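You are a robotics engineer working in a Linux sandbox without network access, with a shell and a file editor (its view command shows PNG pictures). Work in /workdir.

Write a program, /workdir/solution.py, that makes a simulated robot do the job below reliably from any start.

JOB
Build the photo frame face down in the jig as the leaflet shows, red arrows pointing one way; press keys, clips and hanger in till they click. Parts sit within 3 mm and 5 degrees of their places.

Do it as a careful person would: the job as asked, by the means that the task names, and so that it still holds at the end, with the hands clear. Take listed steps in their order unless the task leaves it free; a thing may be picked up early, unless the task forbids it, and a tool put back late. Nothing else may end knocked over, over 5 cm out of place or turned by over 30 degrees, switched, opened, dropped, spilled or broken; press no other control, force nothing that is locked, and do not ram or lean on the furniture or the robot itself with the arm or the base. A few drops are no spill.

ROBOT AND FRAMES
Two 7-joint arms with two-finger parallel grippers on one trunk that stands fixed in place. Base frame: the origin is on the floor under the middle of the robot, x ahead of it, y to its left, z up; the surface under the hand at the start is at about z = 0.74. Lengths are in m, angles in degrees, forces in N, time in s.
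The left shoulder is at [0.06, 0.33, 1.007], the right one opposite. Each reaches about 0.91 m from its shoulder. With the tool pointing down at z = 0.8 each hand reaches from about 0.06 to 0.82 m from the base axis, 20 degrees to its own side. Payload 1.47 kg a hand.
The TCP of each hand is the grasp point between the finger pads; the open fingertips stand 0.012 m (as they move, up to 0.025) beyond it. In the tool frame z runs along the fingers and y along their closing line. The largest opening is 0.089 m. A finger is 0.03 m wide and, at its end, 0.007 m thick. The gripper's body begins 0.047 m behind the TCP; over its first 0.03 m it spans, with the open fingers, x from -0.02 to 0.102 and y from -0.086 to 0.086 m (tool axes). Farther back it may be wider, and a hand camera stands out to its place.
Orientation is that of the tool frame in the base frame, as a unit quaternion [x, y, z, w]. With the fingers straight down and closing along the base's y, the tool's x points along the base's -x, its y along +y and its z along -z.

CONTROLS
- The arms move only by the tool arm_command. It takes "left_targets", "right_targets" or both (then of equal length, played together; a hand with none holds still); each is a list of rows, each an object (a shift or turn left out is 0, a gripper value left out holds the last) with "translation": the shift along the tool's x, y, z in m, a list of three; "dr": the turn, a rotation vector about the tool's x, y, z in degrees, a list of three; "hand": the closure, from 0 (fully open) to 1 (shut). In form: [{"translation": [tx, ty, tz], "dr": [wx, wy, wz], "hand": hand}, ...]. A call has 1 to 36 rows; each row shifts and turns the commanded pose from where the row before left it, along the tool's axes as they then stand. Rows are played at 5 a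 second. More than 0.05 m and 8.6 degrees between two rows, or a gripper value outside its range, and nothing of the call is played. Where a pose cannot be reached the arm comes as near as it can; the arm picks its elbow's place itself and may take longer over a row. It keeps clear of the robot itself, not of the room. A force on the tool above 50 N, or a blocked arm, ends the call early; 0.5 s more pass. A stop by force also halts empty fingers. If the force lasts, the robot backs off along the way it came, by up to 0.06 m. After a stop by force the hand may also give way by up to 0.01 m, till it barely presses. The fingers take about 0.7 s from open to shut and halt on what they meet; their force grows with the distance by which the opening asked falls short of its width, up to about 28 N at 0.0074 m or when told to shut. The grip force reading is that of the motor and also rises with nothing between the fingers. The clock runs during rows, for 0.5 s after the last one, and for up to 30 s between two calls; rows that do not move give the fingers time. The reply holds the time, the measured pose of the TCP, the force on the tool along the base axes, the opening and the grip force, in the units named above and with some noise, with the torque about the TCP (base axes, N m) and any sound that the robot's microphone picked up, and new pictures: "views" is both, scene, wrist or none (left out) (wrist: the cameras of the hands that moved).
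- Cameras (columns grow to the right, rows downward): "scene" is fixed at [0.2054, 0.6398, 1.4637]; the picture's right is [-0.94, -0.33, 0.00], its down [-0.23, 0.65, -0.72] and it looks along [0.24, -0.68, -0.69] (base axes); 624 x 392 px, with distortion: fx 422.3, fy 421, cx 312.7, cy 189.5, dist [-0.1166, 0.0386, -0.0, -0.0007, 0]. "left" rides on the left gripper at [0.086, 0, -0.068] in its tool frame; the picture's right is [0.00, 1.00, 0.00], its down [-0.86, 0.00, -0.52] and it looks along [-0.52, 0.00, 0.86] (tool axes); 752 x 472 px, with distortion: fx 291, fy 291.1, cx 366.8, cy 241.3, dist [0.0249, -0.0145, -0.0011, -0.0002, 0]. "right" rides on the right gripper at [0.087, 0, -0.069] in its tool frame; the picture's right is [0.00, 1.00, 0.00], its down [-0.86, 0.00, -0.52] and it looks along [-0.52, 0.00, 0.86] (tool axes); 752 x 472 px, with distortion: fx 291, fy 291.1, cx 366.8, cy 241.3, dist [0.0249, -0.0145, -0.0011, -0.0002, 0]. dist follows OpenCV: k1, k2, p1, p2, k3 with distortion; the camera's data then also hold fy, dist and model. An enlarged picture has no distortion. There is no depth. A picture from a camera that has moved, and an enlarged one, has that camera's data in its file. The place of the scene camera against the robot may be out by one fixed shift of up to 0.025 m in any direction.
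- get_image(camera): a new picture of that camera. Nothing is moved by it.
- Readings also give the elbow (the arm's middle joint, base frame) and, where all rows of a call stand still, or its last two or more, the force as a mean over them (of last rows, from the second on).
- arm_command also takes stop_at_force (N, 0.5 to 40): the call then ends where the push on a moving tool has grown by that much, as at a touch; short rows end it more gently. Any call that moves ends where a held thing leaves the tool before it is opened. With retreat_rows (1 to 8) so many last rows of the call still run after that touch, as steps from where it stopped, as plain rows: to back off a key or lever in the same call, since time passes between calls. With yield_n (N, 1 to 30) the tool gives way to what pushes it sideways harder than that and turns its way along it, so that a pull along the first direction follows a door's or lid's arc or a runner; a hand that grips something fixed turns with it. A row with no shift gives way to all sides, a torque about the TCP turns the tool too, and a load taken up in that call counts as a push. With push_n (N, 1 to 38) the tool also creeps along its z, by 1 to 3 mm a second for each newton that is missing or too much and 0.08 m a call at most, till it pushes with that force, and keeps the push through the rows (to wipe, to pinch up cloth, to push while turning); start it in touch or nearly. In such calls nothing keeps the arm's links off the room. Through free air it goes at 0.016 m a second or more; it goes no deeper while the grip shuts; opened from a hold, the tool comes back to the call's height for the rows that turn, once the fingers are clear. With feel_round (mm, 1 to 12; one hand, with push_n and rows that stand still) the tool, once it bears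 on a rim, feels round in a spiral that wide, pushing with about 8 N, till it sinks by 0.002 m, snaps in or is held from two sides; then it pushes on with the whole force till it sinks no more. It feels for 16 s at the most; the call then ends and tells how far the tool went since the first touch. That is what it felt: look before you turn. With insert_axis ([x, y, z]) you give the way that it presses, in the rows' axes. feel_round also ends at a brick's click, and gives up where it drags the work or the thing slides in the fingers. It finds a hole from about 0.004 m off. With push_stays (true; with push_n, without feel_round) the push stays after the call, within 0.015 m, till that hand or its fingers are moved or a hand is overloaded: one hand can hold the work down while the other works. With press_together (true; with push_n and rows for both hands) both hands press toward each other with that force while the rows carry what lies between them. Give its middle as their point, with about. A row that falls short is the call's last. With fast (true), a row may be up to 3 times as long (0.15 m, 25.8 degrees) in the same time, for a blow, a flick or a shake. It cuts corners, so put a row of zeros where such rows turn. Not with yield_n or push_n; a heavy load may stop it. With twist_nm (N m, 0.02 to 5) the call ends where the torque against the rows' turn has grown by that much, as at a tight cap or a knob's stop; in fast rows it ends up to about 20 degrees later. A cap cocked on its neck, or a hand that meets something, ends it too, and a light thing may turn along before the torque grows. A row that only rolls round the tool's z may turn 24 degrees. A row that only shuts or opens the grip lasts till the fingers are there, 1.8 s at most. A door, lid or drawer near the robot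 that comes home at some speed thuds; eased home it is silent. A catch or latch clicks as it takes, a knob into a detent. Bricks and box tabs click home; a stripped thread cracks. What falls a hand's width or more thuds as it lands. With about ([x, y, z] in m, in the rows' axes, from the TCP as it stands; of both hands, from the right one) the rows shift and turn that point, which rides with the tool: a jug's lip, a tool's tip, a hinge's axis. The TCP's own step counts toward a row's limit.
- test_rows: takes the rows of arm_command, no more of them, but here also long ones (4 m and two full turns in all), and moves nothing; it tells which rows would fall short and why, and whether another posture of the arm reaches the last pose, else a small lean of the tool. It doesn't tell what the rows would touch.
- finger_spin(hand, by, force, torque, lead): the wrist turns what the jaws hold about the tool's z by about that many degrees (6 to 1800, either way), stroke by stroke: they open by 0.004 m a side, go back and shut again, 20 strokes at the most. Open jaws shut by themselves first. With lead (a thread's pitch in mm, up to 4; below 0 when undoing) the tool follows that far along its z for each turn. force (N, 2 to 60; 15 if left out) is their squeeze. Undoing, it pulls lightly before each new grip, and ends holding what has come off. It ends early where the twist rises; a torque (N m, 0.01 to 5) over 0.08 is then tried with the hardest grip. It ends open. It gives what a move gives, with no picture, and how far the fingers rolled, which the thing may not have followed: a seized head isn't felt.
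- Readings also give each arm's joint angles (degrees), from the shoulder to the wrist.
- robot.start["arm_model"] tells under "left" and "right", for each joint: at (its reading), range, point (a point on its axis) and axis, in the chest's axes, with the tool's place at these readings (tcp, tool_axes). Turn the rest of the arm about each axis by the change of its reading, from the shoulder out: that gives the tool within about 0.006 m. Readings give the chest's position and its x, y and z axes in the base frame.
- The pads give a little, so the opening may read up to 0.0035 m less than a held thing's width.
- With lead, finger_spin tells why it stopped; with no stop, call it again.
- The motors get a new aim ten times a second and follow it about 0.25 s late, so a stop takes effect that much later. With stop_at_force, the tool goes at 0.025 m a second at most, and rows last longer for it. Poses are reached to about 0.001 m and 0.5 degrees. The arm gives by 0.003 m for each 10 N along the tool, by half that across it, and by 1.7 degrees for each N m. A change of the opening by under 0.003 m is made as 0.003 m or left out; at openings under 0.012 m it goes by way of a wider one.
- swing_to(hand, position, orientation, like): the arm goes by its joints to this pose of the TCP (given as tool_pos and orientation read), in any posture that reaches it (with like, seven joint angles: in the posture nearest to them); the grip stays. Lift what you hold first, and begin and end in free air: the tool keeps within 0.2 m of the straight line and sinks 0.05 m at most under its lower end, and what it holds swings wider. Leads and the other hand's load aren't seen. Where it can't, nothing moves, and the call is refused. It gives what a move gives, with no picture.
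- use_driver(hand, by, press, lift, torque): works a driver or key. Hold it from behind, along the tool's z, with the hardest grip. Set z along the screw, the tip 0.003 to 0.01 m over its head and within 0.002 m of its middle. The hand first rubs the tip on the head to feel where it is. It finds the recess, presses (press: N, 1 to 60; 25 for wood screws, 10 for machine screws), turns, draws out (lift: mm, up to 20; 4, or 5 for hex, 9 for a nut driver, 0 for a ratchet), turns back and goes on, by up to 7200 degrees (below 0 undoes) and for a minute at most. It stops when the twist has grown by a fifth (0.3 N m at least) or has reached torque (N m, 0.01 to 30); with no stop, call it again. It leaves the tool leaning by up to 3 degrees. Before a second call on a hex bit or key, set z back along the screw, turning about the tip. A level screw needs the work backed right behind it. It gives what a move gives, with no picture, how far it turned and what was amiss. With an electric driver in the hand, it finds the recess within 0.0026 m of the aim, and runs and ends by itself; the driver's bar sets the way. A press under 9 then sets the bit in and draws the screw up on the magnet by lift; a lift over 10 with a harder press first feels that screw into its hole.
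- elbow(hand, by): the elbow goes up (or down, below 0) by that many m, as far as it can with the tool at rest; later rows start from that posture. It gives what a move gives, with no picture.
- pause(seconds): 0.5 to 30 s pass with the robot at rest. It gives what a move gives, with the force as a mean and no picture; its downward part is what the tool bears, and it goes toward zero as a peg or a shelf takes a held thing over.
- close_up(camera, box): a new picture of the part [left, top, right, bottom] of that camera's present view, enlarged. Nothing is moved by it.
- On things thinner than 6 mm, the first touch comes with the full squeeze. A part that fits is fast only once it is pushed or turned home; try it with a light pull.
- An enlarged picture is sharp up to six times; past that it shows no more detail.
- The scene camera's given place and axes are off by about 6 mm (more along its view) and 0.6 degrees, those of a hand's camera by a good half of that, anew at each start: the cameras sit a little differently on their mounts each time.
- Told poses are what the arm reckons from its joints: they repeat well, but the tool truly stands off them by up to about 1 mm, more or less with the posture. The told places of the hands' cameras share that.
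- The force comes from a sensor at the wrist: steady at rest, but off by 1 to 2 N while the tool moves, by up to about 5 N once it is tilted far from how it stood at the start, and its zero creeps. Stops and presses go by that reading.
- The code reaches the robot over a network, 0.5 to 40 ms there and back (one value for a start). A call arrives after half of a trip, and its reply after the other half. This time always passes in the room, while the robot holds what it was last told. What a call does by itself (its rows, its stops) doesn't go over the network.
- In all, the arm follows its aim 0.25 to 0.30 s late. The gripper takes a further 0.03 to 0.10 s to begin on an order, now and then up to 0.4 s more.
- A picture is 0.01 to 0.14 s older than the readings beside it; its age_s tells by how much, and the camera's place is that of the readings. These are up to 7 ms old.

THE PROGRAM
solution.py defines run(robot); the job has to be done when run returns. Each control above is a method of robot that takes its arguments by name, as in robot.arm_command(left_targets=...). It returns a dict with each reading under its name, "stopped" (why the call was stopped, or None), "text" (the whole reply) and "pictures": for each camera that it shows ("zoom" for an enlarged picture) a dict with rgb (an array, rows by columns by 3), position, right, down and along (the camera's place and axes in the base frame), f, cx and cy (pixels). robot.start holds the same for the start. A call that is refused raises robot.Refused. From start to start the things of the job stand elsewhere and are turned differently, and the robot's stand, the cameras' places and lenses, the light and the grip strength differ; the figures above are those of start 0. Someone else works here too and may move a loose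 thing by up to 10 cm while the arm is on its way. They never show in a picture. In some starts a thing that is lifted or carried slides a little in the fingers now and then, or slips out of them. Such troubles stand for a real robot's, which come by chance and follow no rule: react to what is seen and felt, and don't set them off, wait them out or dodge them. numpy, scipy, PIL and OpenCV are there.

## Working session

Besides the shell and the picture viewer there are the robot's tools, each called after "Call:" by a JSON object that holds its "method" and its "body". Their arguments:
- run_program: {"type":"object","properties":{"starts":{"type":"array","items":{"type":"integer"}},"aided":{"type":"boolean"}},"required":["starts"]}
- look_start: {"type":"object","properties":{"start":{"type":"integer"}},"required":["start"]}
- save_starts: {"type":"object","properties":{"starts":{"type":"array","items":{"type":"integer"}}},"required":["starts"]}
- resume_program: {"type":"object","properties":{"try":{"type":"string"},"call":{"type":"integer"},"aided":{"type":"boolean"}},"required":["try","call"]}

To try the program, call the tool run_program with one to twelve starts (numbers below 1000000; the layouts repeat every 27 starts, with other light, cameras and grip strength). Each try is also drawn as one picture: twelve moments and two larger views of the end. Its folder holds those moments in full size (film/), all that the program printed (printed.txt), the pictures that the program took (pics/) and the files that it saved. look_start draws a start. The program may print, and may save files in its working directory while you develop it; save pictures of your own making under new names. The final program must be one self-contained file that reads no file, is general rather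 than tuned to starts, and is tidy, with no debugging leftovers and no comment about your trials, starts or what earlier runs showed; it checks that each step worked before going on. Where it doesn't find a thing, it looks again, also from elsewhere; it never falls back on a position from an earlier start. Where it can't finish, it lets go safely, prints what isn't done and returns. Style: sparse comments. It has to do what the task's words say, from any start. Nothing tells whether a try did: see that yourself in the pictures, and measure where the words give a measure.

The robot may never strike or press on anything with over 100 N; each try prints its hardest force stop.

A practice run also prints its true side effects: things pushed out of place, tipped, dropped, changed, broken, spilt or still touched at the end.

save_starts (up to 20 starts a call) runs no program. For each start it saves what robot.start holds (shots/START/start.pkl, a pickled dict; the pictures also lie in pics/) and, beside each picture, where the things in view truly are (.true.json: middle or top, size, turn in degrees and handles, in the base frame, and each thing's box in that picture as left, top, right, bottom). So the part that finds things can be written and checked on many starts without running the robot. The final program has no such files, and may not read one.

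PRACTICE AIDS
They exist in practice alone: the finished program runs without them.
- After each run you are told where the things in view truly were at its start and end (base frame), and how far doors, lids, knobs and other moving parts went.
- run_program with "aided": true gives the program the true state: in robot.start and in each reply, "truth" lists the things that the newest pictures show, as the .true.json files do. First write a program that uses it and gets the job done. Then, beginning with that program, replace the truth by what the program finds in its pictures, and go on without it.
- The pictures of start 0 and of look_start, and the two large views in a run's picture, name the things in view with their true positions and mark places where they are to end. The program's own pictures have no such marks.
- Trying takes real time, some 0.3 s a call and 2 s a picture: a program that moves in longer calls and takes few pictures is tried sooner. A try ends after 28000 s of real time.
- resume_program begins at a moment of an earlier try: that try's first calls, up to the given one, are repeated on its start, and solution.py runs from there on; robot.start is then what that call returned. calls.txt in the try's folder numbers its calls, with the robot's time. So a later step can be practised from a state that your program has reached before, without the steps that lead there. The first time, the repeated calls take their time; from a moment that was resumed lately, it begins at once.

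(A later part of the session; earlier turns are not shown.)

```bash
cd /workdir && ls && wc -l src/*.py && cat dev/t3.py
```

```text
dev
pics
runs
shots
solution.py
src
src_ctx10
src_ctx2
src_ctx3
src_ctx4
src_ctx5
src_ctx6
src_ctx7
src_ctx8
src_ctx9
start0
   113 src/a_base.py
   264 src/b_vision.py
   560 src/c_arm.py
   156 src/d_parts.py
    92 src/e_grasp.py
   249 src/f_find.py
   311 src/g_bench.py
   278 src/h_hands.py
   595 src/i_build.py
  2618 total
import sys,time;sys.path.insert(0,'/workdir/dev')
from dv import *
import lib
_s=lib.slots_shown
def spy(kind,views,T):
    P = apply(T, [[s * (kind.size[0] / 2 - d), 0.018 - d, 0.015] for d in (0.015, 0.007) for s in (1, -1)])
    c=np.log([sample(view.smooth, view.project(P)) + 20 for view in views]);LOGS.append((round(heading(T[:,0])),round(float(norm(c[:,:2]-c[:,2:]).mean()),2)));return _s(kind,views,T)
lib.slots_shown=spy
for name,pairs in (('046_start266',((53,54),(56,57))),('040_start218',((9,10),))):
  r=Run(name);J=r.extra;k=LONG_RAIL
  for pair in pairs:
    vs=[r.view(i) for i in pair]
    for sc,_,T in flat_poses(vs[:1],(k,),J[2,3]):
        o=[];LOGS=[];t=time.time()
        for ov in (False,True):
            S,s=fit_fallen(k,vs,T,J[2,3],ov);o+=[round(s,2),(apply(inv(J)@S,k.middle)*1000).round(),round(heading(S[:,0])),S[2,:3]]
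        print(pair,round(sc,2),*o,LOGS[:4],'%.0fs'%(time.time()-t))
```

```bash
cd /workdir && cat src/f_find.py
```

```text
# ---------------------------------------------------------------- finding things in pictures

def warmth(rgb):
    r, _, b = np.moveaxis(rgb + 4, -1, 0)
    return ramp((r - b) / (r + b), 0.02, 0.1)


def paleness(rgb):
    return ramp(rgb.min(-1), 130, 170)


def dullness(rgb):
    """Low on the dark, colourless plastic of keys and clips."""
    return np.log(np.ptp(rgb, axis=-1) + 0.3 * rgb.max(-1) + 4)


def yellowness(rgb):
    r, g, b = np.moveaxis(rgb, -1, 0)
    return (np.minimum(r, g) - b - 0.6 * np.abs(r - 1.15 * g)) / (g + 25)


def edge_field(image, scale):
    """Strength (0 to 1) times the doubled-angle direction of the picture's edges."""
    image = np.atleast_3d(image)
    gx, gy = [np.atleast_3d(cv2.Sobel(image, cv2.CV_32F, i, 1 - i)) / 4 for i in (1, 0)]
    field = np.dstack([np.sum(gx * gx - gy * gy, 2), np.sum(2 * gx * gy, 2)])
    return field / (norm(field) + scale ** 2)[..., None]


def colour_edges(rgb):
    return edge_field(rgb, 0.05 * norm(rgb) + 5)


def shrunk(image, times, blur=0.7):
    small = cv2.resize(image, None, fx=1 / times, fy=1 / times, interpolation=cv2.INTER_AREA)
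    return cv2.GaussianBlur(small, (0, 0), blur)


def flat_search(view, z, outline, yaws, colour, count, cell):
    """Likeliest poses at the height z of a flat shape with the given outline (mm)."""
    corners = np.array(list(itertools.product(*[(0, n) for n in view.rgb.shape[1::-1]])))
    middle = view.on_level(np.array(view.rgb.shape[1::-1]) / 2, z)[:2]
    seen = np.clip(view.on_level(corners, z)[:, :2], middle - 0.42, middle + 0.42)
    radius = int(norm(outline).max() * MM / cell) + 4
    low = seen.min(0) - radius * cell
    size = 2 * (np.ptp(seen, axis=0) / cell + 2 * radius).astype(int)
    X, Y = np.meshgrid(*[low[i] + (np.arange(size[i]) - 0.5) * cell / 2 for i in (0, 1)])
    uv = view.project(np.dstack([X, Y, np.full_like(X, z)]))
    rgb = sample(view.smooth, uv)
    region = 0.1 * (colour(rgb) - 0.7) if colour else np.zeros(X.shape)
    scene = shrunk((np.dstack([colour_edges(rgb), region]) * view.shows(uv)[..., None]).astype(np.float32), 2)
    best, best_yaw = -np.inf, 0
    for yaw in yaws:
        shape = np.zeros((4 * radius + 2,) * 2, np.float32)
        corners = outline @ turn(EZ, yaw)[:2, :2].T * 2 * MM / cell + 2 * radius + 0.5
        cv2.fillPoly(shape, [np.round(corners * 8).astype(np.int32)], 1, shift=3)
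        shape = cv2.GaussianBlur(shape, (0, 0), 0.7)
        pattern = shrunk(np.dstack([edge_field(shape, 0.3), shape]), 2)
        score = cv2.matchTemplate(scene, pattern, cv2.TM_CCORR) / np.sum(pattern[..., :2] ** 2)
        best, best_yaw = np.maximum(best, score), np.where(score > best, yaw, best_yaw)
    found = []
    for _ in range(count):
        row, column = np.unravel_index(best.argmax(), best.shape)
        place = low + (np.array([column, row]) + radius) * cell
        found.append(pose(turn(EZ, best_yaw[row, column]), [*place, z]))
        covered = outline @ found[-1][:2, :2].T * MM / cell + [column, row]
        cv2.fillPoly(best, [np.round(covered).astype(np.int32)], -1)
    return found


def shows_arrow(view, P, radius):
    """Is there a red mark within radius of the point P?"""
    steps = np.linspace(-1, 1, 21) * (radius + 0.012)
    offsets = np.stack(np.meshgrid(steps, steps, 0), -1).reshape(-1, 3)
    r, g, _ = (sample(view.smooth, view.project(P + offsets)) + 8).T
    return (r / g)[norm(offsets) < radius].max() > max(1.6, 1.25 * np.median(r / g))


def in_full_view(model, view, T):
    """One where nearly all of the outline can be seen, else about the share that can."""
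    return min(1, 0.12 + len(visible_outline(model, view, T)[0]) / max(len(model.outline(view, T)[0]), 1))


def fit_flat(kind, views, T):
    """Pose and support of a rail or sheet whose top the first view shows about at T; it may lie tilted."""
    top = apply(T, EZ * kind.size[2])
    ray = (top - views[0].eye) / (top - views[0].eye)[2]
    rounds = reaches(views[0], top, 5, 4, 3, 2, 1.2, 0.6, 0.6)
    best = (T, 0)
    for roll, dz in itertools.product((0, 22, -22), (0, -0.009, 0.009)) if len(views) > 1 else [(0, 0)]:
        start = shifted(turned(T, turn(T[:3, 0], roll), top), ray * dz)
        best = best_of([best, fit(kind.model, views, start, (5, 5, 6, 10, 8, 3), rounds, frame=T, slack=0.4)])
        if best[1] > 0.93:
            break
    return best


def slots_shown(kind, views, T):
    """Only the slots in its mitres tell which way a rail on its side faces; one if they show where they should."""
    P = apply(T, [[s * (kind.size[0] / 2 - d), 0.018 - d, 0.015] for d in (0.015, 0.007) for s in (1, -1)])
    colours = np.log([sample(view.smooth, view.project(P)) + 20 for view in views])
    return ramp(norm(colours[:, :2] - colours[:, 2:]).mean(), 0, 0.3)


def fit_fallen(kind, views, T, mat, overturned):
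    """Pose and support of a rail that lies along or beside T, tilted on other things; or on its side or back."""
    model, rolls = (kind.solid, (-105, -90, -75, 165, 180, 195)) if overturned else (kind.model, range(-45, 46, 15))
    fields = [cv2.GaussianBlur(colour_edges(view.smooth), (0, 0), 2) for view in views]
    P, R = apply(T, kind.middle), turn(EZ, heading(T[:, 0]))
    ray = (P - views[0].eye) / (P - views[0].eye)[2]
    steps = np.array(list(itertools.product(range(-36, 37, 4), range(-40, 41, 2), range(2, 42, 3)))) * MM
    shifts = steps[:, :2] @ R.T[:2] + np.outer(mat + steps[:, 2] - P[2], ray)
    starts = []
    for yaw, pitch, roll in itertools.product((0, 180), range(-10, 11, 5), rolls):
        S = pose(R @ turn(EZ, yaw) @ turn(EY, pitch) @ turn(EX, roll), P) @ pose(None, -kind.middle)
        total = 0
        for view, field in zip(views, fields):
            X, n = model.outline(view, S, 14)
            edges = sample(field, view.project(apply(S, X) + shifts[:, None]))
            total = total + np.einsum("ijk,kj->i", edges, [n[:, 0] ** 2 - n[:, 1] ** 2, 2 * n[:, 0] * n[:, 1]]) / len(n)
        starts.append((shifted(S, shifts[total.argmax()]), total.max()))
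    rounds = reaches(views[0], P, 4, 3, 2, 1.2, 0.6, 0.6)
    fits = [fit(model, views, S, (4, 4, 4, 6, 4, 3), rounds, frame=S, slack=0.4)
            for S, _ in sorted(starts, key=lambda start: -start[1])[:8]]
    return best_of((S, score * in_full_view(model, views[0], S) * (slots_shown(kind, views, S) if S[2, 1] < -0.9 else 1))
                   for S, score in fits)


def flat_poses(views, kinds, mat):
    """Rails or sheets that the views may show, as (score, kind, pose), the likeliest first."""
    found = []
    for kind in kinds:
        colour = {GLASS: None, PHOTO: paleness}.get(kind, warmth)
        for z in (-0.002,) if kind in RAILS else (0.025, 0):
            for T in flat_search(views[0], mat + z + kind.size[2], kind.rim, range(0, 360 if kind in RAILS else 180, 3),
                                 colour, 5 if kind in RAILS else 3, 0.003):
                T, score = fit_flat(kind, views, raised(T, -kind.size[2]))
                found.append((score * in_full_view(kind.model, views[0], T), kind, T))
    return sorted(found, key=lambda f: -f[0])


def leaflet_foot(view, J):
    """Where, behind the jig at J, the leaflet's pale lower edge stands on the table."""
    x, y, yaw = [a.ravel() for a in np.meshgrid(np.arange(160, 320, 2.5), np.arange(-150, 151, 10), np.arange(-20, 21))]
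    s, a = np.linspace(-210, 210, 29), np.radians(yaw)
    line = np.stack([x[:, None] - np.outer(np.sin(a), s), y[:, None] + np.outer(np.cos(a), s),
                     np.full((len(x), len(s)), -7)], -1)
    table, paper = [np.log(sample(view.smooth[..., 0], view.project(apply(J, (line + EX * d) * MM))) + 10)
                    for d in (-3, 3)]
    score = np.clip(paper - table, -0.5, 0.5).mean(1)
    best = score > score.max() - 0.003
    foot = J @ at(x[best].mean(), y[best].mean(), -7, yaw[best].mean())
    ends = view.project(apply(foot, np.outer([1, -1], EY * 0.22)))
    return foot if score.max() > 0.25 and ((ends > 0) & (ends < view.rgb.shape[1::-1])).all() else None


def spots(view, z, shade):
    """Small patches that stand out as a dark or a brass part would: (score, pixel) of each."""
    scale = 1 / view.pixels_per_mm(view.on_level(np.array(view.rgb.shape[1::-1]) / 2, z))
    rgb = cv2.resize(view.smooth, None, fx=scale, fy=scale, interpolation=cv2.INTER_AREA)
    sign, length = (-dullness(rgb), 41) if shade == "dark" else (2 * np.maximum(yellowness(rgb), 0.1), 65)
    sign = cv2.morphologyEx(cv2.medianBlur(sign, 3), cv2.MORPH_OPEN, disc(2 if shade == "dark" else 1))
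    ground = cv2.morphologyEx(sign, cv2.MORPH_OPEN, disc(11))
    for a in np.radians(np.arange(0, 180, 15)):
        line, end = np.zeros((length, length), np.uint8), np.round(np.array([np.cos(a), np.sin(a)]) * (length // 2))
        cv2.line(line, *[tuple((length // 2 + s * end).astype(int).tolist()) for s in (1, -1)], 1)
        ground = np.maximum(ground, cv2.morphologyEx(sign, cv2.MORPH_OPEN, line | line[::-1, ::-1]))
    score = cv2.GaussianBlur(np.minimum(sign - ground, 0.6), (0, 0), 3.5 if shade == "dark" else 5)
    found = []
    for row, column in np.argwhere((score == cv2.dilate(score, disc(9))) & (score > 0.07)):
        uv = (np.array([column, row]) + 0.5) / scale - 0.5
        patch = rgb[max(row - 3, 0):row + 4, max(column - 3, 0):column + 4]
        if shade == "dark":
            grey = ramp(-np.ptp(patch, axis=2) / (patch.max(2) + 40), -0.24, -0.12)
            likeness = np.mean(grey * ramp(-patch.max(2), -190, -140))
        else:
            likeness = ramp(np.percentile(yellowness(patch), 70), 0.2, 0.45)
        if view.shows(uv):
            found.append((float(score[row, column] * likeness), uv))
    return found


def attitudes(kind, resting):
    """Rotations to try: those in which the part rests on a level top, or all of them."""
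    if resting:
        downs = {KEY: [-EZ, EX, EY], CLIP: [-EZ, EZ, (0.96, 0.08, 0.28), (-0.96, 0.08, 0.28)],
                 HANGER: [-EZ, EZ, EY]}[kind]
    else:
        k = np.arange(90) + 0.5
        downs = np.array([turn(EZ, 137.5 * i) @ [np.sqrt(1 - z * z), 0, z] for i, z in zip(k, 1 - k / 45)])
        downs = downs[{KEY: (downs[:, 0] > -0.1) & (downs[:, 1] > -0.1), CLIP: np.abs(downs[:, 1]) < 0.9,
                       HANGER: (downs[:, 1] > -0.1) & (np.abs(downs[:, 0]) < 0.6)}[kind]]
    return [turn(EZ, yaw) @ axes(np.cross(down, (0.6, 0.7, 0.2)), -unit(down)).T
            for down in downs for yaw in range(0, 360, 8 if kind is HANGER else 15)]


class Sighting:
    """Several close views of one place, in which a small part's pose is searched."""
    HALF, PER_MM, FINE = 24, 1.5, 5

    def __init__(self, views, P, shade):
        self.views, self.P = views, P
        self.radius = int((17 if shade == "dark" else 26) * self.PER_MM)
        steps = np.arange(-10, 10.1, 0.8) * MM
        self.offsets = np.stack(np.meshgrid(steps, steps, steps), -1).reshape(-1, 3)
        self.scenes, self.cells, self.scales = [], [], []
        n = 2 * (self.radius + self.HALF) + 1
        line = (np.arange(n * self.FINE) + 0.5) / self.FINE - n / 2
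        for view in views:
            scale, centre = self.PER_MM / view.pixels_per_mm(P), view.project(P)
            uv = centre + np.dstack(np.meshgrid(line, line)) / scale
            rgb = sample(view.smooth, uv)
            if shade == "dark":
                region = ramp(-np.ptp(rgb, axis=2) / (rgb.max(2) + 30), -0.19, -0.1) * ramp(-rgb.max(2), -190, -140)
            else:
                region = np.maximum(ramp(yellowness(rgb), 0.15, 0.35), 0.7 * ramp(rgb[..., :2].min(2), 235, 250))
            scene = np.dstack([3 * colour_edges(rgb), 0.25 * (region - 0.6)]) * view.shows(uv)[..., None]
            cell = np.clip(np.round((view.project(P + self.offsets) - centre) * scale) + self.HALF, 0, 2 * self.HALF)
            self.scenes.append(shrunk(scene.astype(np.float32), self.FINE))
            self.cells.append((cell @ [1, 2 * self.HALF + 1]).astype(int))
            self.scales.append(scale)

    def match(self, kind, R):
        T, total = pose(R, self.P - R @ kind.middle), 0
        for view, scene, cells, scale in zip(self.views, self.scenes, self.cells, self.scales):
            shape, centre = np.zeros((4 * self.radius + 2,) * 2, np.float32), view.project(self.P)
            for P in kind.solid.placed(T):
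                uv = (view.project(P) - centre) * 2 * scale + 2 * self.radius + 0.5
                cv2.fillConvexPoly(shape, cv2.convexHull(np.round(uv * 8).astype(np.int32)), 1, shift=3)
            shape = shrunk(shape, 2, 0.3)
            pattern = np.dstack([edge_field(shape, 0.5), shape])
            total = total + cv2.matchTemplate(scene, pattern, cv2.TM_CCORR).ravel()[cells]
        return total.max(), shifted(T, self.offsets[total.argmax()])

    def best(self, kind, resting):
        matches = sorted((self.match(kind, R) for R in attitudes(kind, resting)), key=lambda m: -m[0])
        tried, best = [], (None, 0)
        for _, T in matches:
            if any(angle(T @ twin, other) < 20 for twin in kind.twins for other in tried):
                continue
            tried.append(T)
            per_mm = self.views[0].pixels_per_mm(self.P)
            rounds = reaches(self.views[0], self.P, 1.8, 1.3, 0.9, 0.6, 0.35, 0.2)
            T, score = fit(kind.model, self.views, T, (3, 3, 3, 15, 15, 15), rounds, within=0.15 * per_mm)
            shown = 1 - np.mean([view.blockers.hide(view.eye, apply(T, kind.solid.points)) for view in self.views])
            best = best_of([best, (T, score * ramp(shown, 0.3, 0.6))])
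            if best[1] > 0.92 or len(tried) == (5 if resting else 10):
                break
        return best
```

```bash
cd /workdir && cat src/g_bench.py src/d_parts.py
```

```text
# ---------------------------------------------------------------- the bench, and looking at it

TABLE_TOP = 0.74
FALL = np.arange(40, -7, -1) * MM


class Part:
    def __init__(self, kind, T):
        self.kind, self.T, self.twins = kind, T, kind.twins
        self.tries, self.tumbled = 0, abs(T[2, 2]) < 0.99

    @property
    def centre(self):
        return apply(self.T, self.kind.middle)

    @property
    def poses(self):
        return [self.T @ twin for twin in self.twins]

    def choose(self, options):
        """The best grasp of the options (grasp, pose), if any; its pose becomes the part's."""
        if options:
            grasp, self.T = max(options, key=lambda option: option[0].worth)
            return grasp


class Bench:
    """room holds what is known to stand on the bench; air holds the wider bounds that free moves keep out of."""

    def __init__(self, robot):
        self.room, self.air = Boxes(), Boxes()
        self.arms = left, right = [Arm(robot, name, self.room, self.air) for name in ("left", "right")]
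        left.other, right.other = right, left
        self.air.put("bench", pose(None, EZ * TABLE_TOP), [block((150, 1500), (-1500, 1500), (-200, 60))])
        self.J, self.jig_by, self.located, self.active = None, {}, False, left
        self.loose, self.home, self.dismissed, self.surveys, self.last_seen = [], {}, [], [], None

    def park(self, arm):
        T = pose(downward(-arm.side * 60), [0.3, arm.side * 0.5, TABLE_TOP + 0.28])
        if norm(arm.T[:3, 3] - T[:3, 3]) > 0.02:
            arm.travel(T)

    def use(self, arm):
        """Clear the bench for this arm, and take the jig's place as this arm sees it."""
        self.park(arm.other)
        self.active, self.J = arm, self.jig_by.get(arm, self.J)
        if self.J is not None:
            self.room.put("ground", self.J, GROUND).put("fixtures", self.J, FIXTURES)
            for name, (kind, place) in self.home.items():
                self.room.put(name, self.J @ place, kind.boxes)

    def arms_for(self, P):
        return sorted(self.arms, key=lambda arm: norm(P - arm.shoulder) - 0.06 * (arm is self.active))

    def remember(self, kind, T):
        part = Part(kind, T)
        self.loose.append(part)
        self.room.put(part, T, kind.boxes)
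        return part

    def forget(self, part):
        self.loose.remove(part)
        self.room.drop(part)
        self.last_seen = part.centre

    def known(self, kind):
        return [part for part in self.loose if part.kind is kind]

    def placed(self, kinds):
        return [name for name, (kind, _) in self.home.items() if kind in kinds]

    def plausible(self, kind, T):
        """Could a part lie at T without being in something already known?"""
        sunk = self.room.distance(apply(T, kind.skin[::len(kind.skin) // 300])) < -0.0025
        known = [part.centre for part in self.loose] + [apply(self.J @ S, k.middle) for k, S in self.home.values()
                                                        if k is kind]
        return sunk.mean() < (0.15 if kind in SMALL else 0.05) and all(
            norm(apply(T, kind.middle) - centre) > 0.005 for centre in known)

    # ---- the jig

    def spot_jig(self):
        """Roughly, the poses of the jig and of the leaflet's foot."""
        for arm, x, y in ((self.arms[0], 0.53, -0.02), (self.arms[1], 0.45, -0.2), (self.arms[0], 0.45, 0.2)):
            self.use(arm)
            arm.travel(arm.eye_pose(np.array([x, y, TABLE_TOP]), -EZ, 0.46, -arm.side * 10, 31), gap=OPEN)
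            arm.rest()
            view = arm.look()
            for T in flat_search(view, TABLE_TOP + 0.019, oblong(*JIG_PLATE), range(-90, 90, 3), warmth, 3, 0.004):
                for J in (T, T @ at(yaw=180)):
                    if shows_arrow(view, apply(J, EX * 0.119), 0.015):
                        return raised(J, -0.01), leaflet_foot(view, raised(J, -0.01))
        raise Failed("the jig is not to be seen")

    def fence(self, foot):
        """Set the bounds for free moves; without the leaflet's foot, all the room behind the board is barred."""
        half = 300 if foot is None else 230
        stand = (self.J @ at(175, 0, -7) if foot is None else foot) @ pose(turn(EY, 25))
        for boxes in (self.room, self.air):
            boxes.put("leaflet", stand, [block((-6, 150), (-half, half), (0, 315))])
        self.air.put("bench", self.J, [block((-260, 900), (-1500, 1500), (-200, 30)), block(*JIG_PLATE, (0, 40)),
                                       block((430, 900), (-1500, 1500), (0, 1500)),
                                       block((190, 900), (540, 1500), (0, 300))])

    def calibrate(self, arm):
        for side in (60, 120, 0, 150):
            arm.travel(pose(downward(-arm.side * side), apply(self.J, [-0.03, 0, 0.075])), gap=OPEN)
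            arm.rest(1)
            if arm.calibrate():
                return
        raise Failed(f"the {arm.name} camera does not see its fingers")

    def locate(self):
        """Find the jig with each hand's camera."""
        before = self.jig_by.get(self.arms[0])
        self.J, foot = self.spot_jig()
        self.jig_by.clear()
        self.fence(foot)
        for arm in self.arms[::-1]:
            self.use(arm)
            if arm.true_mount is arm.mount:
                self.calibrate(arm)
            arm.travel(arm.eye_pose(apply(self.J, EX * 0.05), sight_from(180, 12), 0.3, 0, 10), gap=OPEN)
            arm.rest()
            views = [arm.look()]
            if any(arm.vantage(self.J[:3, 3], sight_from(arm.side * azimuth, tilt), 0.3)
                   for tilt in (35, 25) for azimuth in (130, 100, 70)):
                views.append(arm.look())
            for view in views:
                view.blockers.drop("fixtures")
            yaws = heading(self.J[:, 0]) + np.arange(-4, 5)
            T = flat_search(views[0], self.J[2, 3] + 0.01, oblong(*JIG_PLATE), yaws, warmth, 1, 0.002)[0]
            self.J, score = fit(JIG_EDGES, views, raised(T, -0.01), (3, 3, 3, 0.05, 0.05, 1), (3, 3, 2, 2, 2), within=1)
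            if score < 0.6:
                raise Failed("the jig's corners are not to be seen")
            self.jig_by[arm] = self.J
            self.fence(foot)
        self.located = True
        if before is not None:
            self.follow_board(self.J @ inv(before))

    def follow_board(self, motion):
        """What lies on the board has moved along with it."""
        for part in self.loose:
            if part.centre[2] > self.J[2, 3] and norm(apply(motion, part.centre) - part.centre) > 0.003:
                part.T = motion @ part.T
                self.room.put(part, part.T, part.kind.boxes)

    # ---- views

    def close_views(self, P, span, distance, count, arm=None, facing=EZ):
        """Up to count views of the point P from well apart, all by one arm."""
        around = P + np.vstack([arc(span / 6, count=6, span=(0, 300)) @ np.eye(2, 3), [0, 0, 0]])
        for looker in [arm] if arm else self.arms_for(P):
            if arm is None:
                self.use(looker)
            toward = heading(looker.shoulder - P)
            sights = [-EZ] + [sight_from(toward + a, tilt) for tilt in (35, 15, 50)
                              for a in (45, -45, 0, 90, -90, 135, -135, 180)]
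            blockers = looker.blockers()
            sights.sort(key=lambda s: blockers.hide(P - s * distance, around).sum() // 2 + 2 * (s @ facing > -0.4))
            views, used = [], []
            for sight in sights:
                apart = all(sight @ other < 0.89 for other in used)
                if len(views) < count and apart and looker.vantage(P, sight, distance):
                    used.append(sight)
                    views.append(looker.zoom(P, span))
            if len(views) > 1:
                return views
        return []

    def sweep(self, near, tilt):
        """Views that together show the whole bench, beginning round the point near."""
        x, y = np.meshgrid(np.arange(-215, 230, 20), np.arange(-500, 501, 20))
        cells = apply(self.J, np.column_stack([x.ravel(), y.ravel(), np.full(x.size, 4)]) * MM)
        cells = cells[self.room.only("leaflet").distance(cells) > 0.01]
        P = near
        while len(cells):
            first = cells[norm(cells - near).argmin()]
            P = cells[norm(cells - first) < 0.2].mean(0) if P is None else P
            seen = norm(cells - first) < 0.03
            for arm in self.arms_for(P):
                self.use(arm)
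                toward = heading(arm.shoulder - P) + 2 * tilt
                if any(arm.vantage(P, sight_from(toward, t), 0.34) for t in (abs(tilt), 15, 30)):
                    view = arm.zoom(P, 0.27)
                    margins = 14 * arc(1, count=4, span=(0, 270))
                    seen |= view.shows(view.project(cells)[:, None] + margins).all(1)
                    yield view
                    break
            cells, P = cells[~seen], None

    # ---- finding parts

    def landing(self, ray):
        """The point of the falling ray that is a small part's half height over the first top that it meets."""
        tops = self.room.without(*[part for part in self.loose if part.kind in (*SMALL, GLASS)])
        return ray[np.argmax(np.r_[tops.distance(ray[:-1] - EZ * 0.005) < 0, True])]

    def small_leads(self, view):
        """Places in the view where a small part not yet known may lie: (score, point, shade)."""
        known = [part for part in self.loose if part.kind not in SHEETS] + self.placed(SMALL)
        taken = cv2.dilate(view.mask(self.room.only(*known, "leaflet").corners()), disc(5))
        bars, leads = view.mask([apply(self.J, P) for P in BARS]), []
        for shade in ("dark", "brass"):
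            for score, uv in spots(view, self.J[2, 3], shade):
                P = self.landing(np.array([view.on_level(uv, self.J[2, 3] + z) for z in FALL]))
                x, y, _ = apply(inv(self.J), P) / MM
                in_slot = min(norm(apply(self.J @ T, EZ * 0.008) - P) for _, T in KEY_PLACES) < 0.011
                if -228 < x < 300 and abs(y) < 560 and not sample(taken, uv):
                    doubtful = in_slot or x < -221 or y > 475 or sample(bars, uv)
                    leads.append((score * (0.3 if doubtful else 1) * (1.4 if shade == "brass" else 1), P, shade))
        return leads

    def inspect_small(self, P, shade):
        """Look closely at a place; remembers and gives the part that lies there, if any."""
        views = self.close_views(P, 0.048 if shade == "dark" else 0.075, 0.18, 3)
        if not views:
            return None
        sighting, best = Sighting(views, P, shade), (None, 0, None)
        for resting in (True, False):
            for kind in SMALL:
                if kind.shade == shade:
                    best = best_of([best, (*sighting.best(kind, resting), kind)])
            if not 0.35 < best[1] < 0.8:
                break
        T, score, kind = best
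        if score < 0.68 or not self.plausible(kind, T):
            self.dismissed.append(P)
            return None
        return self.remember(kind, T)

    def follow_up(self, leads, least, enough=lambda: False):
        """Inspect the leads that score at least so much, the best first; gives the others."""
        def weight(lead):
            return lead[0] * 0.5 ** sum(norm(lead[1] - P) < 0.012 for P in self.dismissed)
        rest, visited = [], []
        for lead in sorted(leads, key=weight, reverse=True):
            _, P, shade = lead
            if self.room.only(*self.loose).distance(P[None])[0] > 0.005 and all(norm(P - Q) > 0.01 for Q in visited):
                if weight(lead) < least or enough():
                    rest.append(lead)
                else:
                    visited.append(P)
                    self.inspect_small(P, shade)
        return rest

    def inspect_flat(self, P, kinds, guess=None, again=True):
        """Look closely for rails or a sheet round P; once more, from over it, at one that is half seen."""
        views = self.close_views(P, 0.24 if kinds is RAILS else 0.2, 0.3, 2)
        if not views:
            return
        found = [] if guess is None else [(score, kinds[0], T) for T, score in [fit_flat(kinds[0], views, guess)]]
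        if not found or found[0][0] < 0.75:
            found = flat_poses(views, kinds, self.J[2, 3])
        for score, kind, T in found:
            middle = apply(T, kind.middle)
            others = self.room.only(*self.loose, *self.placed(kinds))
            if score < 0.6 or others.distance(middle[None])[0] < 0.002:
                continue
            if score < (0.88 if kind in RAILS else 0.75):
                if again and norm(middle - P) > 0.025:
                    self.inspect_flat(middle, kinds, again=False)
                return
            if kind in (PHOTO, BACK):
                mark = np.array([kind.arrow * MM, 0, kind.size[2]])
                T = next((S for S in (T, T @ at(yaw=180))
                          if any(shows_arrow(view, apply(S, mark), 0.006) for view in views)), None)
            if T is not None and self.plausible(kind, T):
                self.remember(kind, T)
                again = False

    def inspect_fallen(self, P, kind, again=True):
        """Look closely round P for a rail that may lie anyhow; once more at one that is half seen."""
        views, fits = self.close_views(P, 0.26, 0.3, 2), [(P, 0)]
        leads = flat_poses(views[:1], (kind,), self.J[2, 3]) if views else []
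        for overturned, (_, _, T) in itertools.product((False, True), leads):
            T, score = fit_fallen(kind, views, T, self.J[2, 3], overturned)
            if self.plausible(kind, T):
                if score > 0.88:
                    return self.remember(kind, T)
                fits.append((apply(T, kind.middle), score))
        middle, score = best_of(fits)
        if again and score > 0.6 and norm((middle - P)[:2]) > 0.015:
            return self.inspect_fallen(middle, kind, False)

    def gather(self, kind, count, near):
        """Look, round the point near first, till count loose parts of the kind are known or all is seen."""
        def enough():
            return len(self.known(kind)) >= count
        for tilt in (0, 25, -25):
            if enough() or (tilt and self.known(kind)):
                return
            weak, visited = [], []
            for view in self.sweep(near, tilt):
                if kind in SMALL:
                    weak += self.follow_up(self.small_leads(view), 0.28)
                    self.surveys.append(view)
                else:
                    kinds = RAILS if kind in RAILS else (kind,)
                    for score, k, T in flat_poses([view], kinds, self.J[2, 3]):
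                        P = apply(T, k.middle)
                        unknown = self.room.without("ground", "fixtures").distance(P[None])[0] > 0.004
                        if score > 0.6 and unknown and all(norm(P - Q) > 0.04 for Q in visited) and not enough():
                            visited.append(P)
                            self.inspect_flat(P, kinds)
                            if tilt and k is kind and kind in RAILS and not enough():
                                self.inspect_fallen(P, kind)
                if enough():
                    return
            self.follow_up([lead for lead in weak if lead[2] == kind.shade], 0.08, enough)
# ---------------------------------------------------------------- the kit (sizes in mm)

def at(x=0, y=0, z=0, yaw=0):
    return pose(turn(EZ, yaw), np.array([x, y, z]) * MM)


def arc(radius, centre=(0, 0), span=(0, 330), count=12):
    a = np.radians(np.linspace(*span, count))
    return np.column_stack([np.cos(a), np.sin(a)]) * radius + centre


def level(outline, z):
    return ring(np.column_stack([outline, np.full(len(outline), z)]) * MM)


def oblong(x, y):
    return np.array([[x[0], y[0]], [x[1], y[0]], [x[1], y[1]], [x[0], y[1]]], float)


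def rounded(x, y, z, radius):
    spans = np.array([x, y, z], float)
    return np.vstack([block(*(spans + np.outer(1 - keep, [radius, -radius]))) for keep in np.eye(3)])


def pin(radius, length, x=0):
    return np.vstack([prism(arc(radius, (x, 0)), 1 - length, 0), prism(arc(radius / 2, (x, 0)), -length, -1)])


def quarters(P):
    return [P * [i, j, 1] for i in (1, -1) for j in (1, -1)]


def surface(P, step):
    points = []
    for a, b, c in P[ConvexHull(P).simplices]:
        n = int(np.ceil(max(norm(b - a), norm(c - a), norm(c - b)) / step))
        u, v = np.array([(i, j) for i in range(n + 1) for j in range(n + 1 - i)]).T[:, :, None] / n
        points.append(a + u * (b - a) + v * (c - a))
    points = np.vstack(points)
    return np.vstack([P, points[np.unique(np.round(points / step), axis=0, return_index=True)[1]]])


class Grip:
    """A way to close on the points P along an axis; patch is what the pads can bear on."""

    def __init__(self, axis, P, worth=0.0):
        self.axis, self.width, self.worth = axis, np.ptp(P @ axis), worth
        self.patch = P - np.outer(P @ axis - (P @ axis).min() - self.width / 2, axis)
        self.centre = self.patch.mean(0)


def faces(axis, x, y, z, worth=0.0):
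    """The grip on those two faces of a block that lie across the axis."""
    grip = Grip(axis, block(x, y, z), worth)
    grip.patch = skin(grip.patch.round(7), max(0.001, np.ptp(grip.patch) / 60))
    return grip


class Kind:
    """A kind of part; twins are the turns that leave it looking the same; passing, the grips to give and take it."""

    def __init__(self, name, pieces, grips=(), twins=(), shade=None, edges=None, boxes=None):
        self.name, self.grips, self.shade = name, grips, shade
        self.passing = grips, grips[:1]
        self.solid = Solid(pieces, shade)
        self.model = self.solid if edges is None else Wire(np.vstack(edges), shade)
        self.rim = None if edges is None else edges[0][:, 0, :2] / MM
        self.boxes = boxes or pieces
        self.twins = [np.eye(4)] + [pose(turn(axis, 180)) for axis in twins]
        self.middle = (self.solid.points.min(0) + self.solid.points.max(0)) / 2
        self.size = np.ptp(self.solid.points, axis=0)
        self.skin = np.vstack([surface(P, 0.003 if edges else 0.001) for P in self.solid.pieces])


def rail_kind(name, half):
    def strip(y, z):
        return prism([(s * (half - 18 + v), v) for v in y for s in (1, -1)], *z)

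    def grips(*x):
        return [faces(EY, x, (-12, 18), (12.5, 20)), faces(EZ, x, (-6, 18), (0, 20)),
                faces(EY, x, (-18, 18), (7, 12), -0.3)]
    along, across = np.array([[1, 1], [-1, 1]]) / np.sqrt(2)
    notch = np.array([-3.33 * along, -5.3 * along + 8.2 * across, 5.3 * along + 8.2 * across, 3.33 * along])
    end = np.vstack([(half - 30, -12), notch + (half - 15, 3), (half, 18)])
    pieces = [strip((-6, 18), (0, 20)), strip((-12, -6), (4, 20)), strip((-18, -12), (7, 12))]
    kind = Kind(name, pieces, grips(31 - half, half - 31),
                edges=[level(np.vstack([end, end[::-1] * [-1, 1]]), 20), level(arc(1.9, (0, -3)), 20)],
                boxes=pieces[1:] + [strip((y, y + 8), (0, 20)) for y in (-6, 2, 10)])
    ends = grips(-48, -20) + grips(20, 48)
    kind.passing = ends, ends[::3]
    return kind


def sheet_kind(name, thickness, arrow=None, holes=(), shade=None):
    edges = [oblong((-76, 76), (-51, 51))] + [arc(1.85, hole) for hole in holes]
    if arrow is not None:
        edges.append([(arrow + 8, 0), (arrow - 8, 8), (arrow - 8, -8)])
    kind = Kind(name, [block((-76, 76), (-51, 51), (0, thickness))], twins=[EZ] if arrow is None else [],
                shade=shade, edges=[level(e, thickness) for e in edges])
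    kind.arrow = arrow
    return kind


def landmarks(segments):
    """Holes count threefold, as no other edge can be taken for theirs."""
    holes = segments[norm(segments[:, 0] - segments[:, 1]) < 0.0012]
    return Wire(np.vstack([segments, holes, holes]))


LONG_RAIL, SHORT_RAIL = rail_kind("long rail", 107), rail_kind("short rail", 82)
GLASS, PHOTO = sheet_kind("glass", 2, shade="clear"), sheet_kind("photo", 2, 55)
BACK = sheet_kind("back", 3.5, 23, [(50.5, 18), (50.5, -18)])
KEY = Kind("key", [prism([(0, 2.85), (0, -2.85), (x, 4.83), (x, -4.83)], -5.85, 5.85) for x in (7.9, -7.9)],
           [faces(EX, (-7.9, 7.9), (-4.83, 4.83), (-5.85, 5.85), 0.1),
            faces(EY, (-7.9, 7.9), (-4.83, 4.83), (-5.85, 5.85), -0.1)], [EX, EY, EZ], "dark")
KEY.grips[1].patch = KEY.grips[1].patch[np.abs(KEY.grips[1].patch[:, 0]) > 0.0075]
CLIP = Kind("clip", [prism(np.vstack([arc(np.array([5.35, 4.6]), (0, -1.4), (180, 360), 9),
                                      arc(np.array([4.15, 3.6]), (0, 16.6), (0, 180), 9)]), 0, 2),
                     rounded((-2.47, 2.47), (-4.9, 8.95), (1.5, 9.9), 0.5), pin(1.7, 7)],
            [faces(EX, (-2.47, 2.47), (-4.5, 8.5), (2.5, 9.5), 0.1), faces(EY, (-2, 2), (-4.9, 8.95), (2.5, 9.5)),
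             faces(EY, (-0.3, 0.3), (-1.7, 1.7), (-6, -0.5), 0.1), faces(EX, (-1.7, 1.7), (-0.3, 0.3), (-6, -0.5)),
             faces(EY, (-1.5, 1.5), (-6, 20.2), (0, 2)), faces(EX, (-5.3, 5.3), (-2, 2), (0, 2), -0.3)], shade="dark")
HANGER = Kind("hanger", [block((-23, 23), (-4.5, 4.5), (0, 0.8)), rounded((-12, 12), (-4, 4), (0.3, 6.9), 0.6),
                         pin(1.6, 3, 18), pin(1.6, 3, -18)],
              [faces(EY, (-11.5, 11.5), (-4, 4), (1.2, 6.4), 0.2), faces(EX, (-12, 12), (-3.5, 3.5), (1.2, 6.4)),
               faces(EX, (-23, 23), (-4.5, 4.5), (0, 0.8)), faces(EY, (-23, 23), (-4.5, 4.5), (0, 0.8))], [EZ], "brass")
RAILS, SHEETS, SMALL = (LONG_RAIL, SHORT_RAIL), (GLASS, PHOTO, BACK), (KEY, CLIP, HANGER)

# Places in the jig's frame (on the mat under its middle, x along its arrow), in the leaflet's order.
RAIL_PLACES = [(LONG_RAIL, at(0, -64, 10, 180)), (LONG_RAIL, at(0, 64, 10, 0)),
               (SHORT_RAIL, at(89, 0, 10, -90)), (SHORT_RAIL, at(-89, 0, 10, 90))]
KEY_PLACES = [(KEY, at(92 * i, 67 * j, 24, -45 * i * j)) for i in (1, -1) for j in (-1, 1)]
SHEET_PLACES = [(GLASS, at(z=22)), (PHOTO, at(z=24)), (BACK, at(z=26))]
CLIP_PLACES = [(CLIP, T @ at(0, -3, 20, 180)) for _, T in RAIL_PLACES]
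HANGER_PLACES = [(HANGER, at(50.5, 0, 29.5, 90))]
FRAME_EDGES = landmarks(np.vstack([apply(T, kind.model.segments) for kind, T in RAIL_PLACES]))
BACK_MARKS = landmarks(apply(SHEET_PLACES[2][1], BACK.model.segments[4:]))

JIG_BLOCKS = (quarters(block((107.35, 117.4), (50.3, 92.4), (10, 22)))
              + quarters(block((75.3, 107.4), (82.35, 92.4), (10, 22))))
JIG_EDGES = Wire(np.vstack(quarters(np.array([
    [[110.4, 50.3, 22], [110.4, 82, 22]], [[117.4, 50.3, 22], [117.4, 92.4, 22]],
    [[107.35, 50.3, 19], [107.35, 82, 19]], [[110.4, 50.3, 22], [117.4, 50.3, 22]],
    [[75.3, 85.4, 22], [107, 85.4, 22]], [[75.3, 92.4, 22], [117.4, 92.4, 22]],
    [[75.3, 82.35, 19], [107, 82.35, 19]], [[75.3, 85.4, 22], [75.3, 92.4, 22]]]) * MM)))
MAT = (-180, 150), (-430, 430)
JIG_PLATE = (-132, 132), (-97, 97)
HOLDERS = [((-164, -116), (-319, -135.5)), ((-152, -128), (-410, -350))]
RESTS = {GLASS: at(85, -215, 25, 90), PHOTO: at(-45, -215, 25, 90), BACK: at(25, -370, 25, 0)}
GROUND = [block((-700, 900), (-1500, 1500), (-200, -8.5)), block(*MAT, (-50, 0))]
BARS = [apply(T, block((25 * s, 34.5 * s), (-21.5, 21.5), (-27, 0))) for T in RESTS.values() for s in (1, -1)]
STOPS = quarters(block((132, 143), (70, 108), (-20, 10))) + quarters(block((105, 143), (97, 108), (-20, 10)))
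FIXTURES = [block(*plate, (-20, 10)) for plate in [JIG_PLATE] + HOLDERS] + JIG_BLOCKS + STOPS + BARS
STORES = {kind: np.array([x, y, 5]) * MM for kind, (x, y) in {
    LONG_RAIL: (0, 270), SHORT_RAIL: (0, 270), KEY: (-100, 250), GLASS: (85, -215), PHOTO: (-45, -215),
    BACK: (25, -370), CLIP: (-110, -230), HANGER: (-110, -350)}.items()}
```

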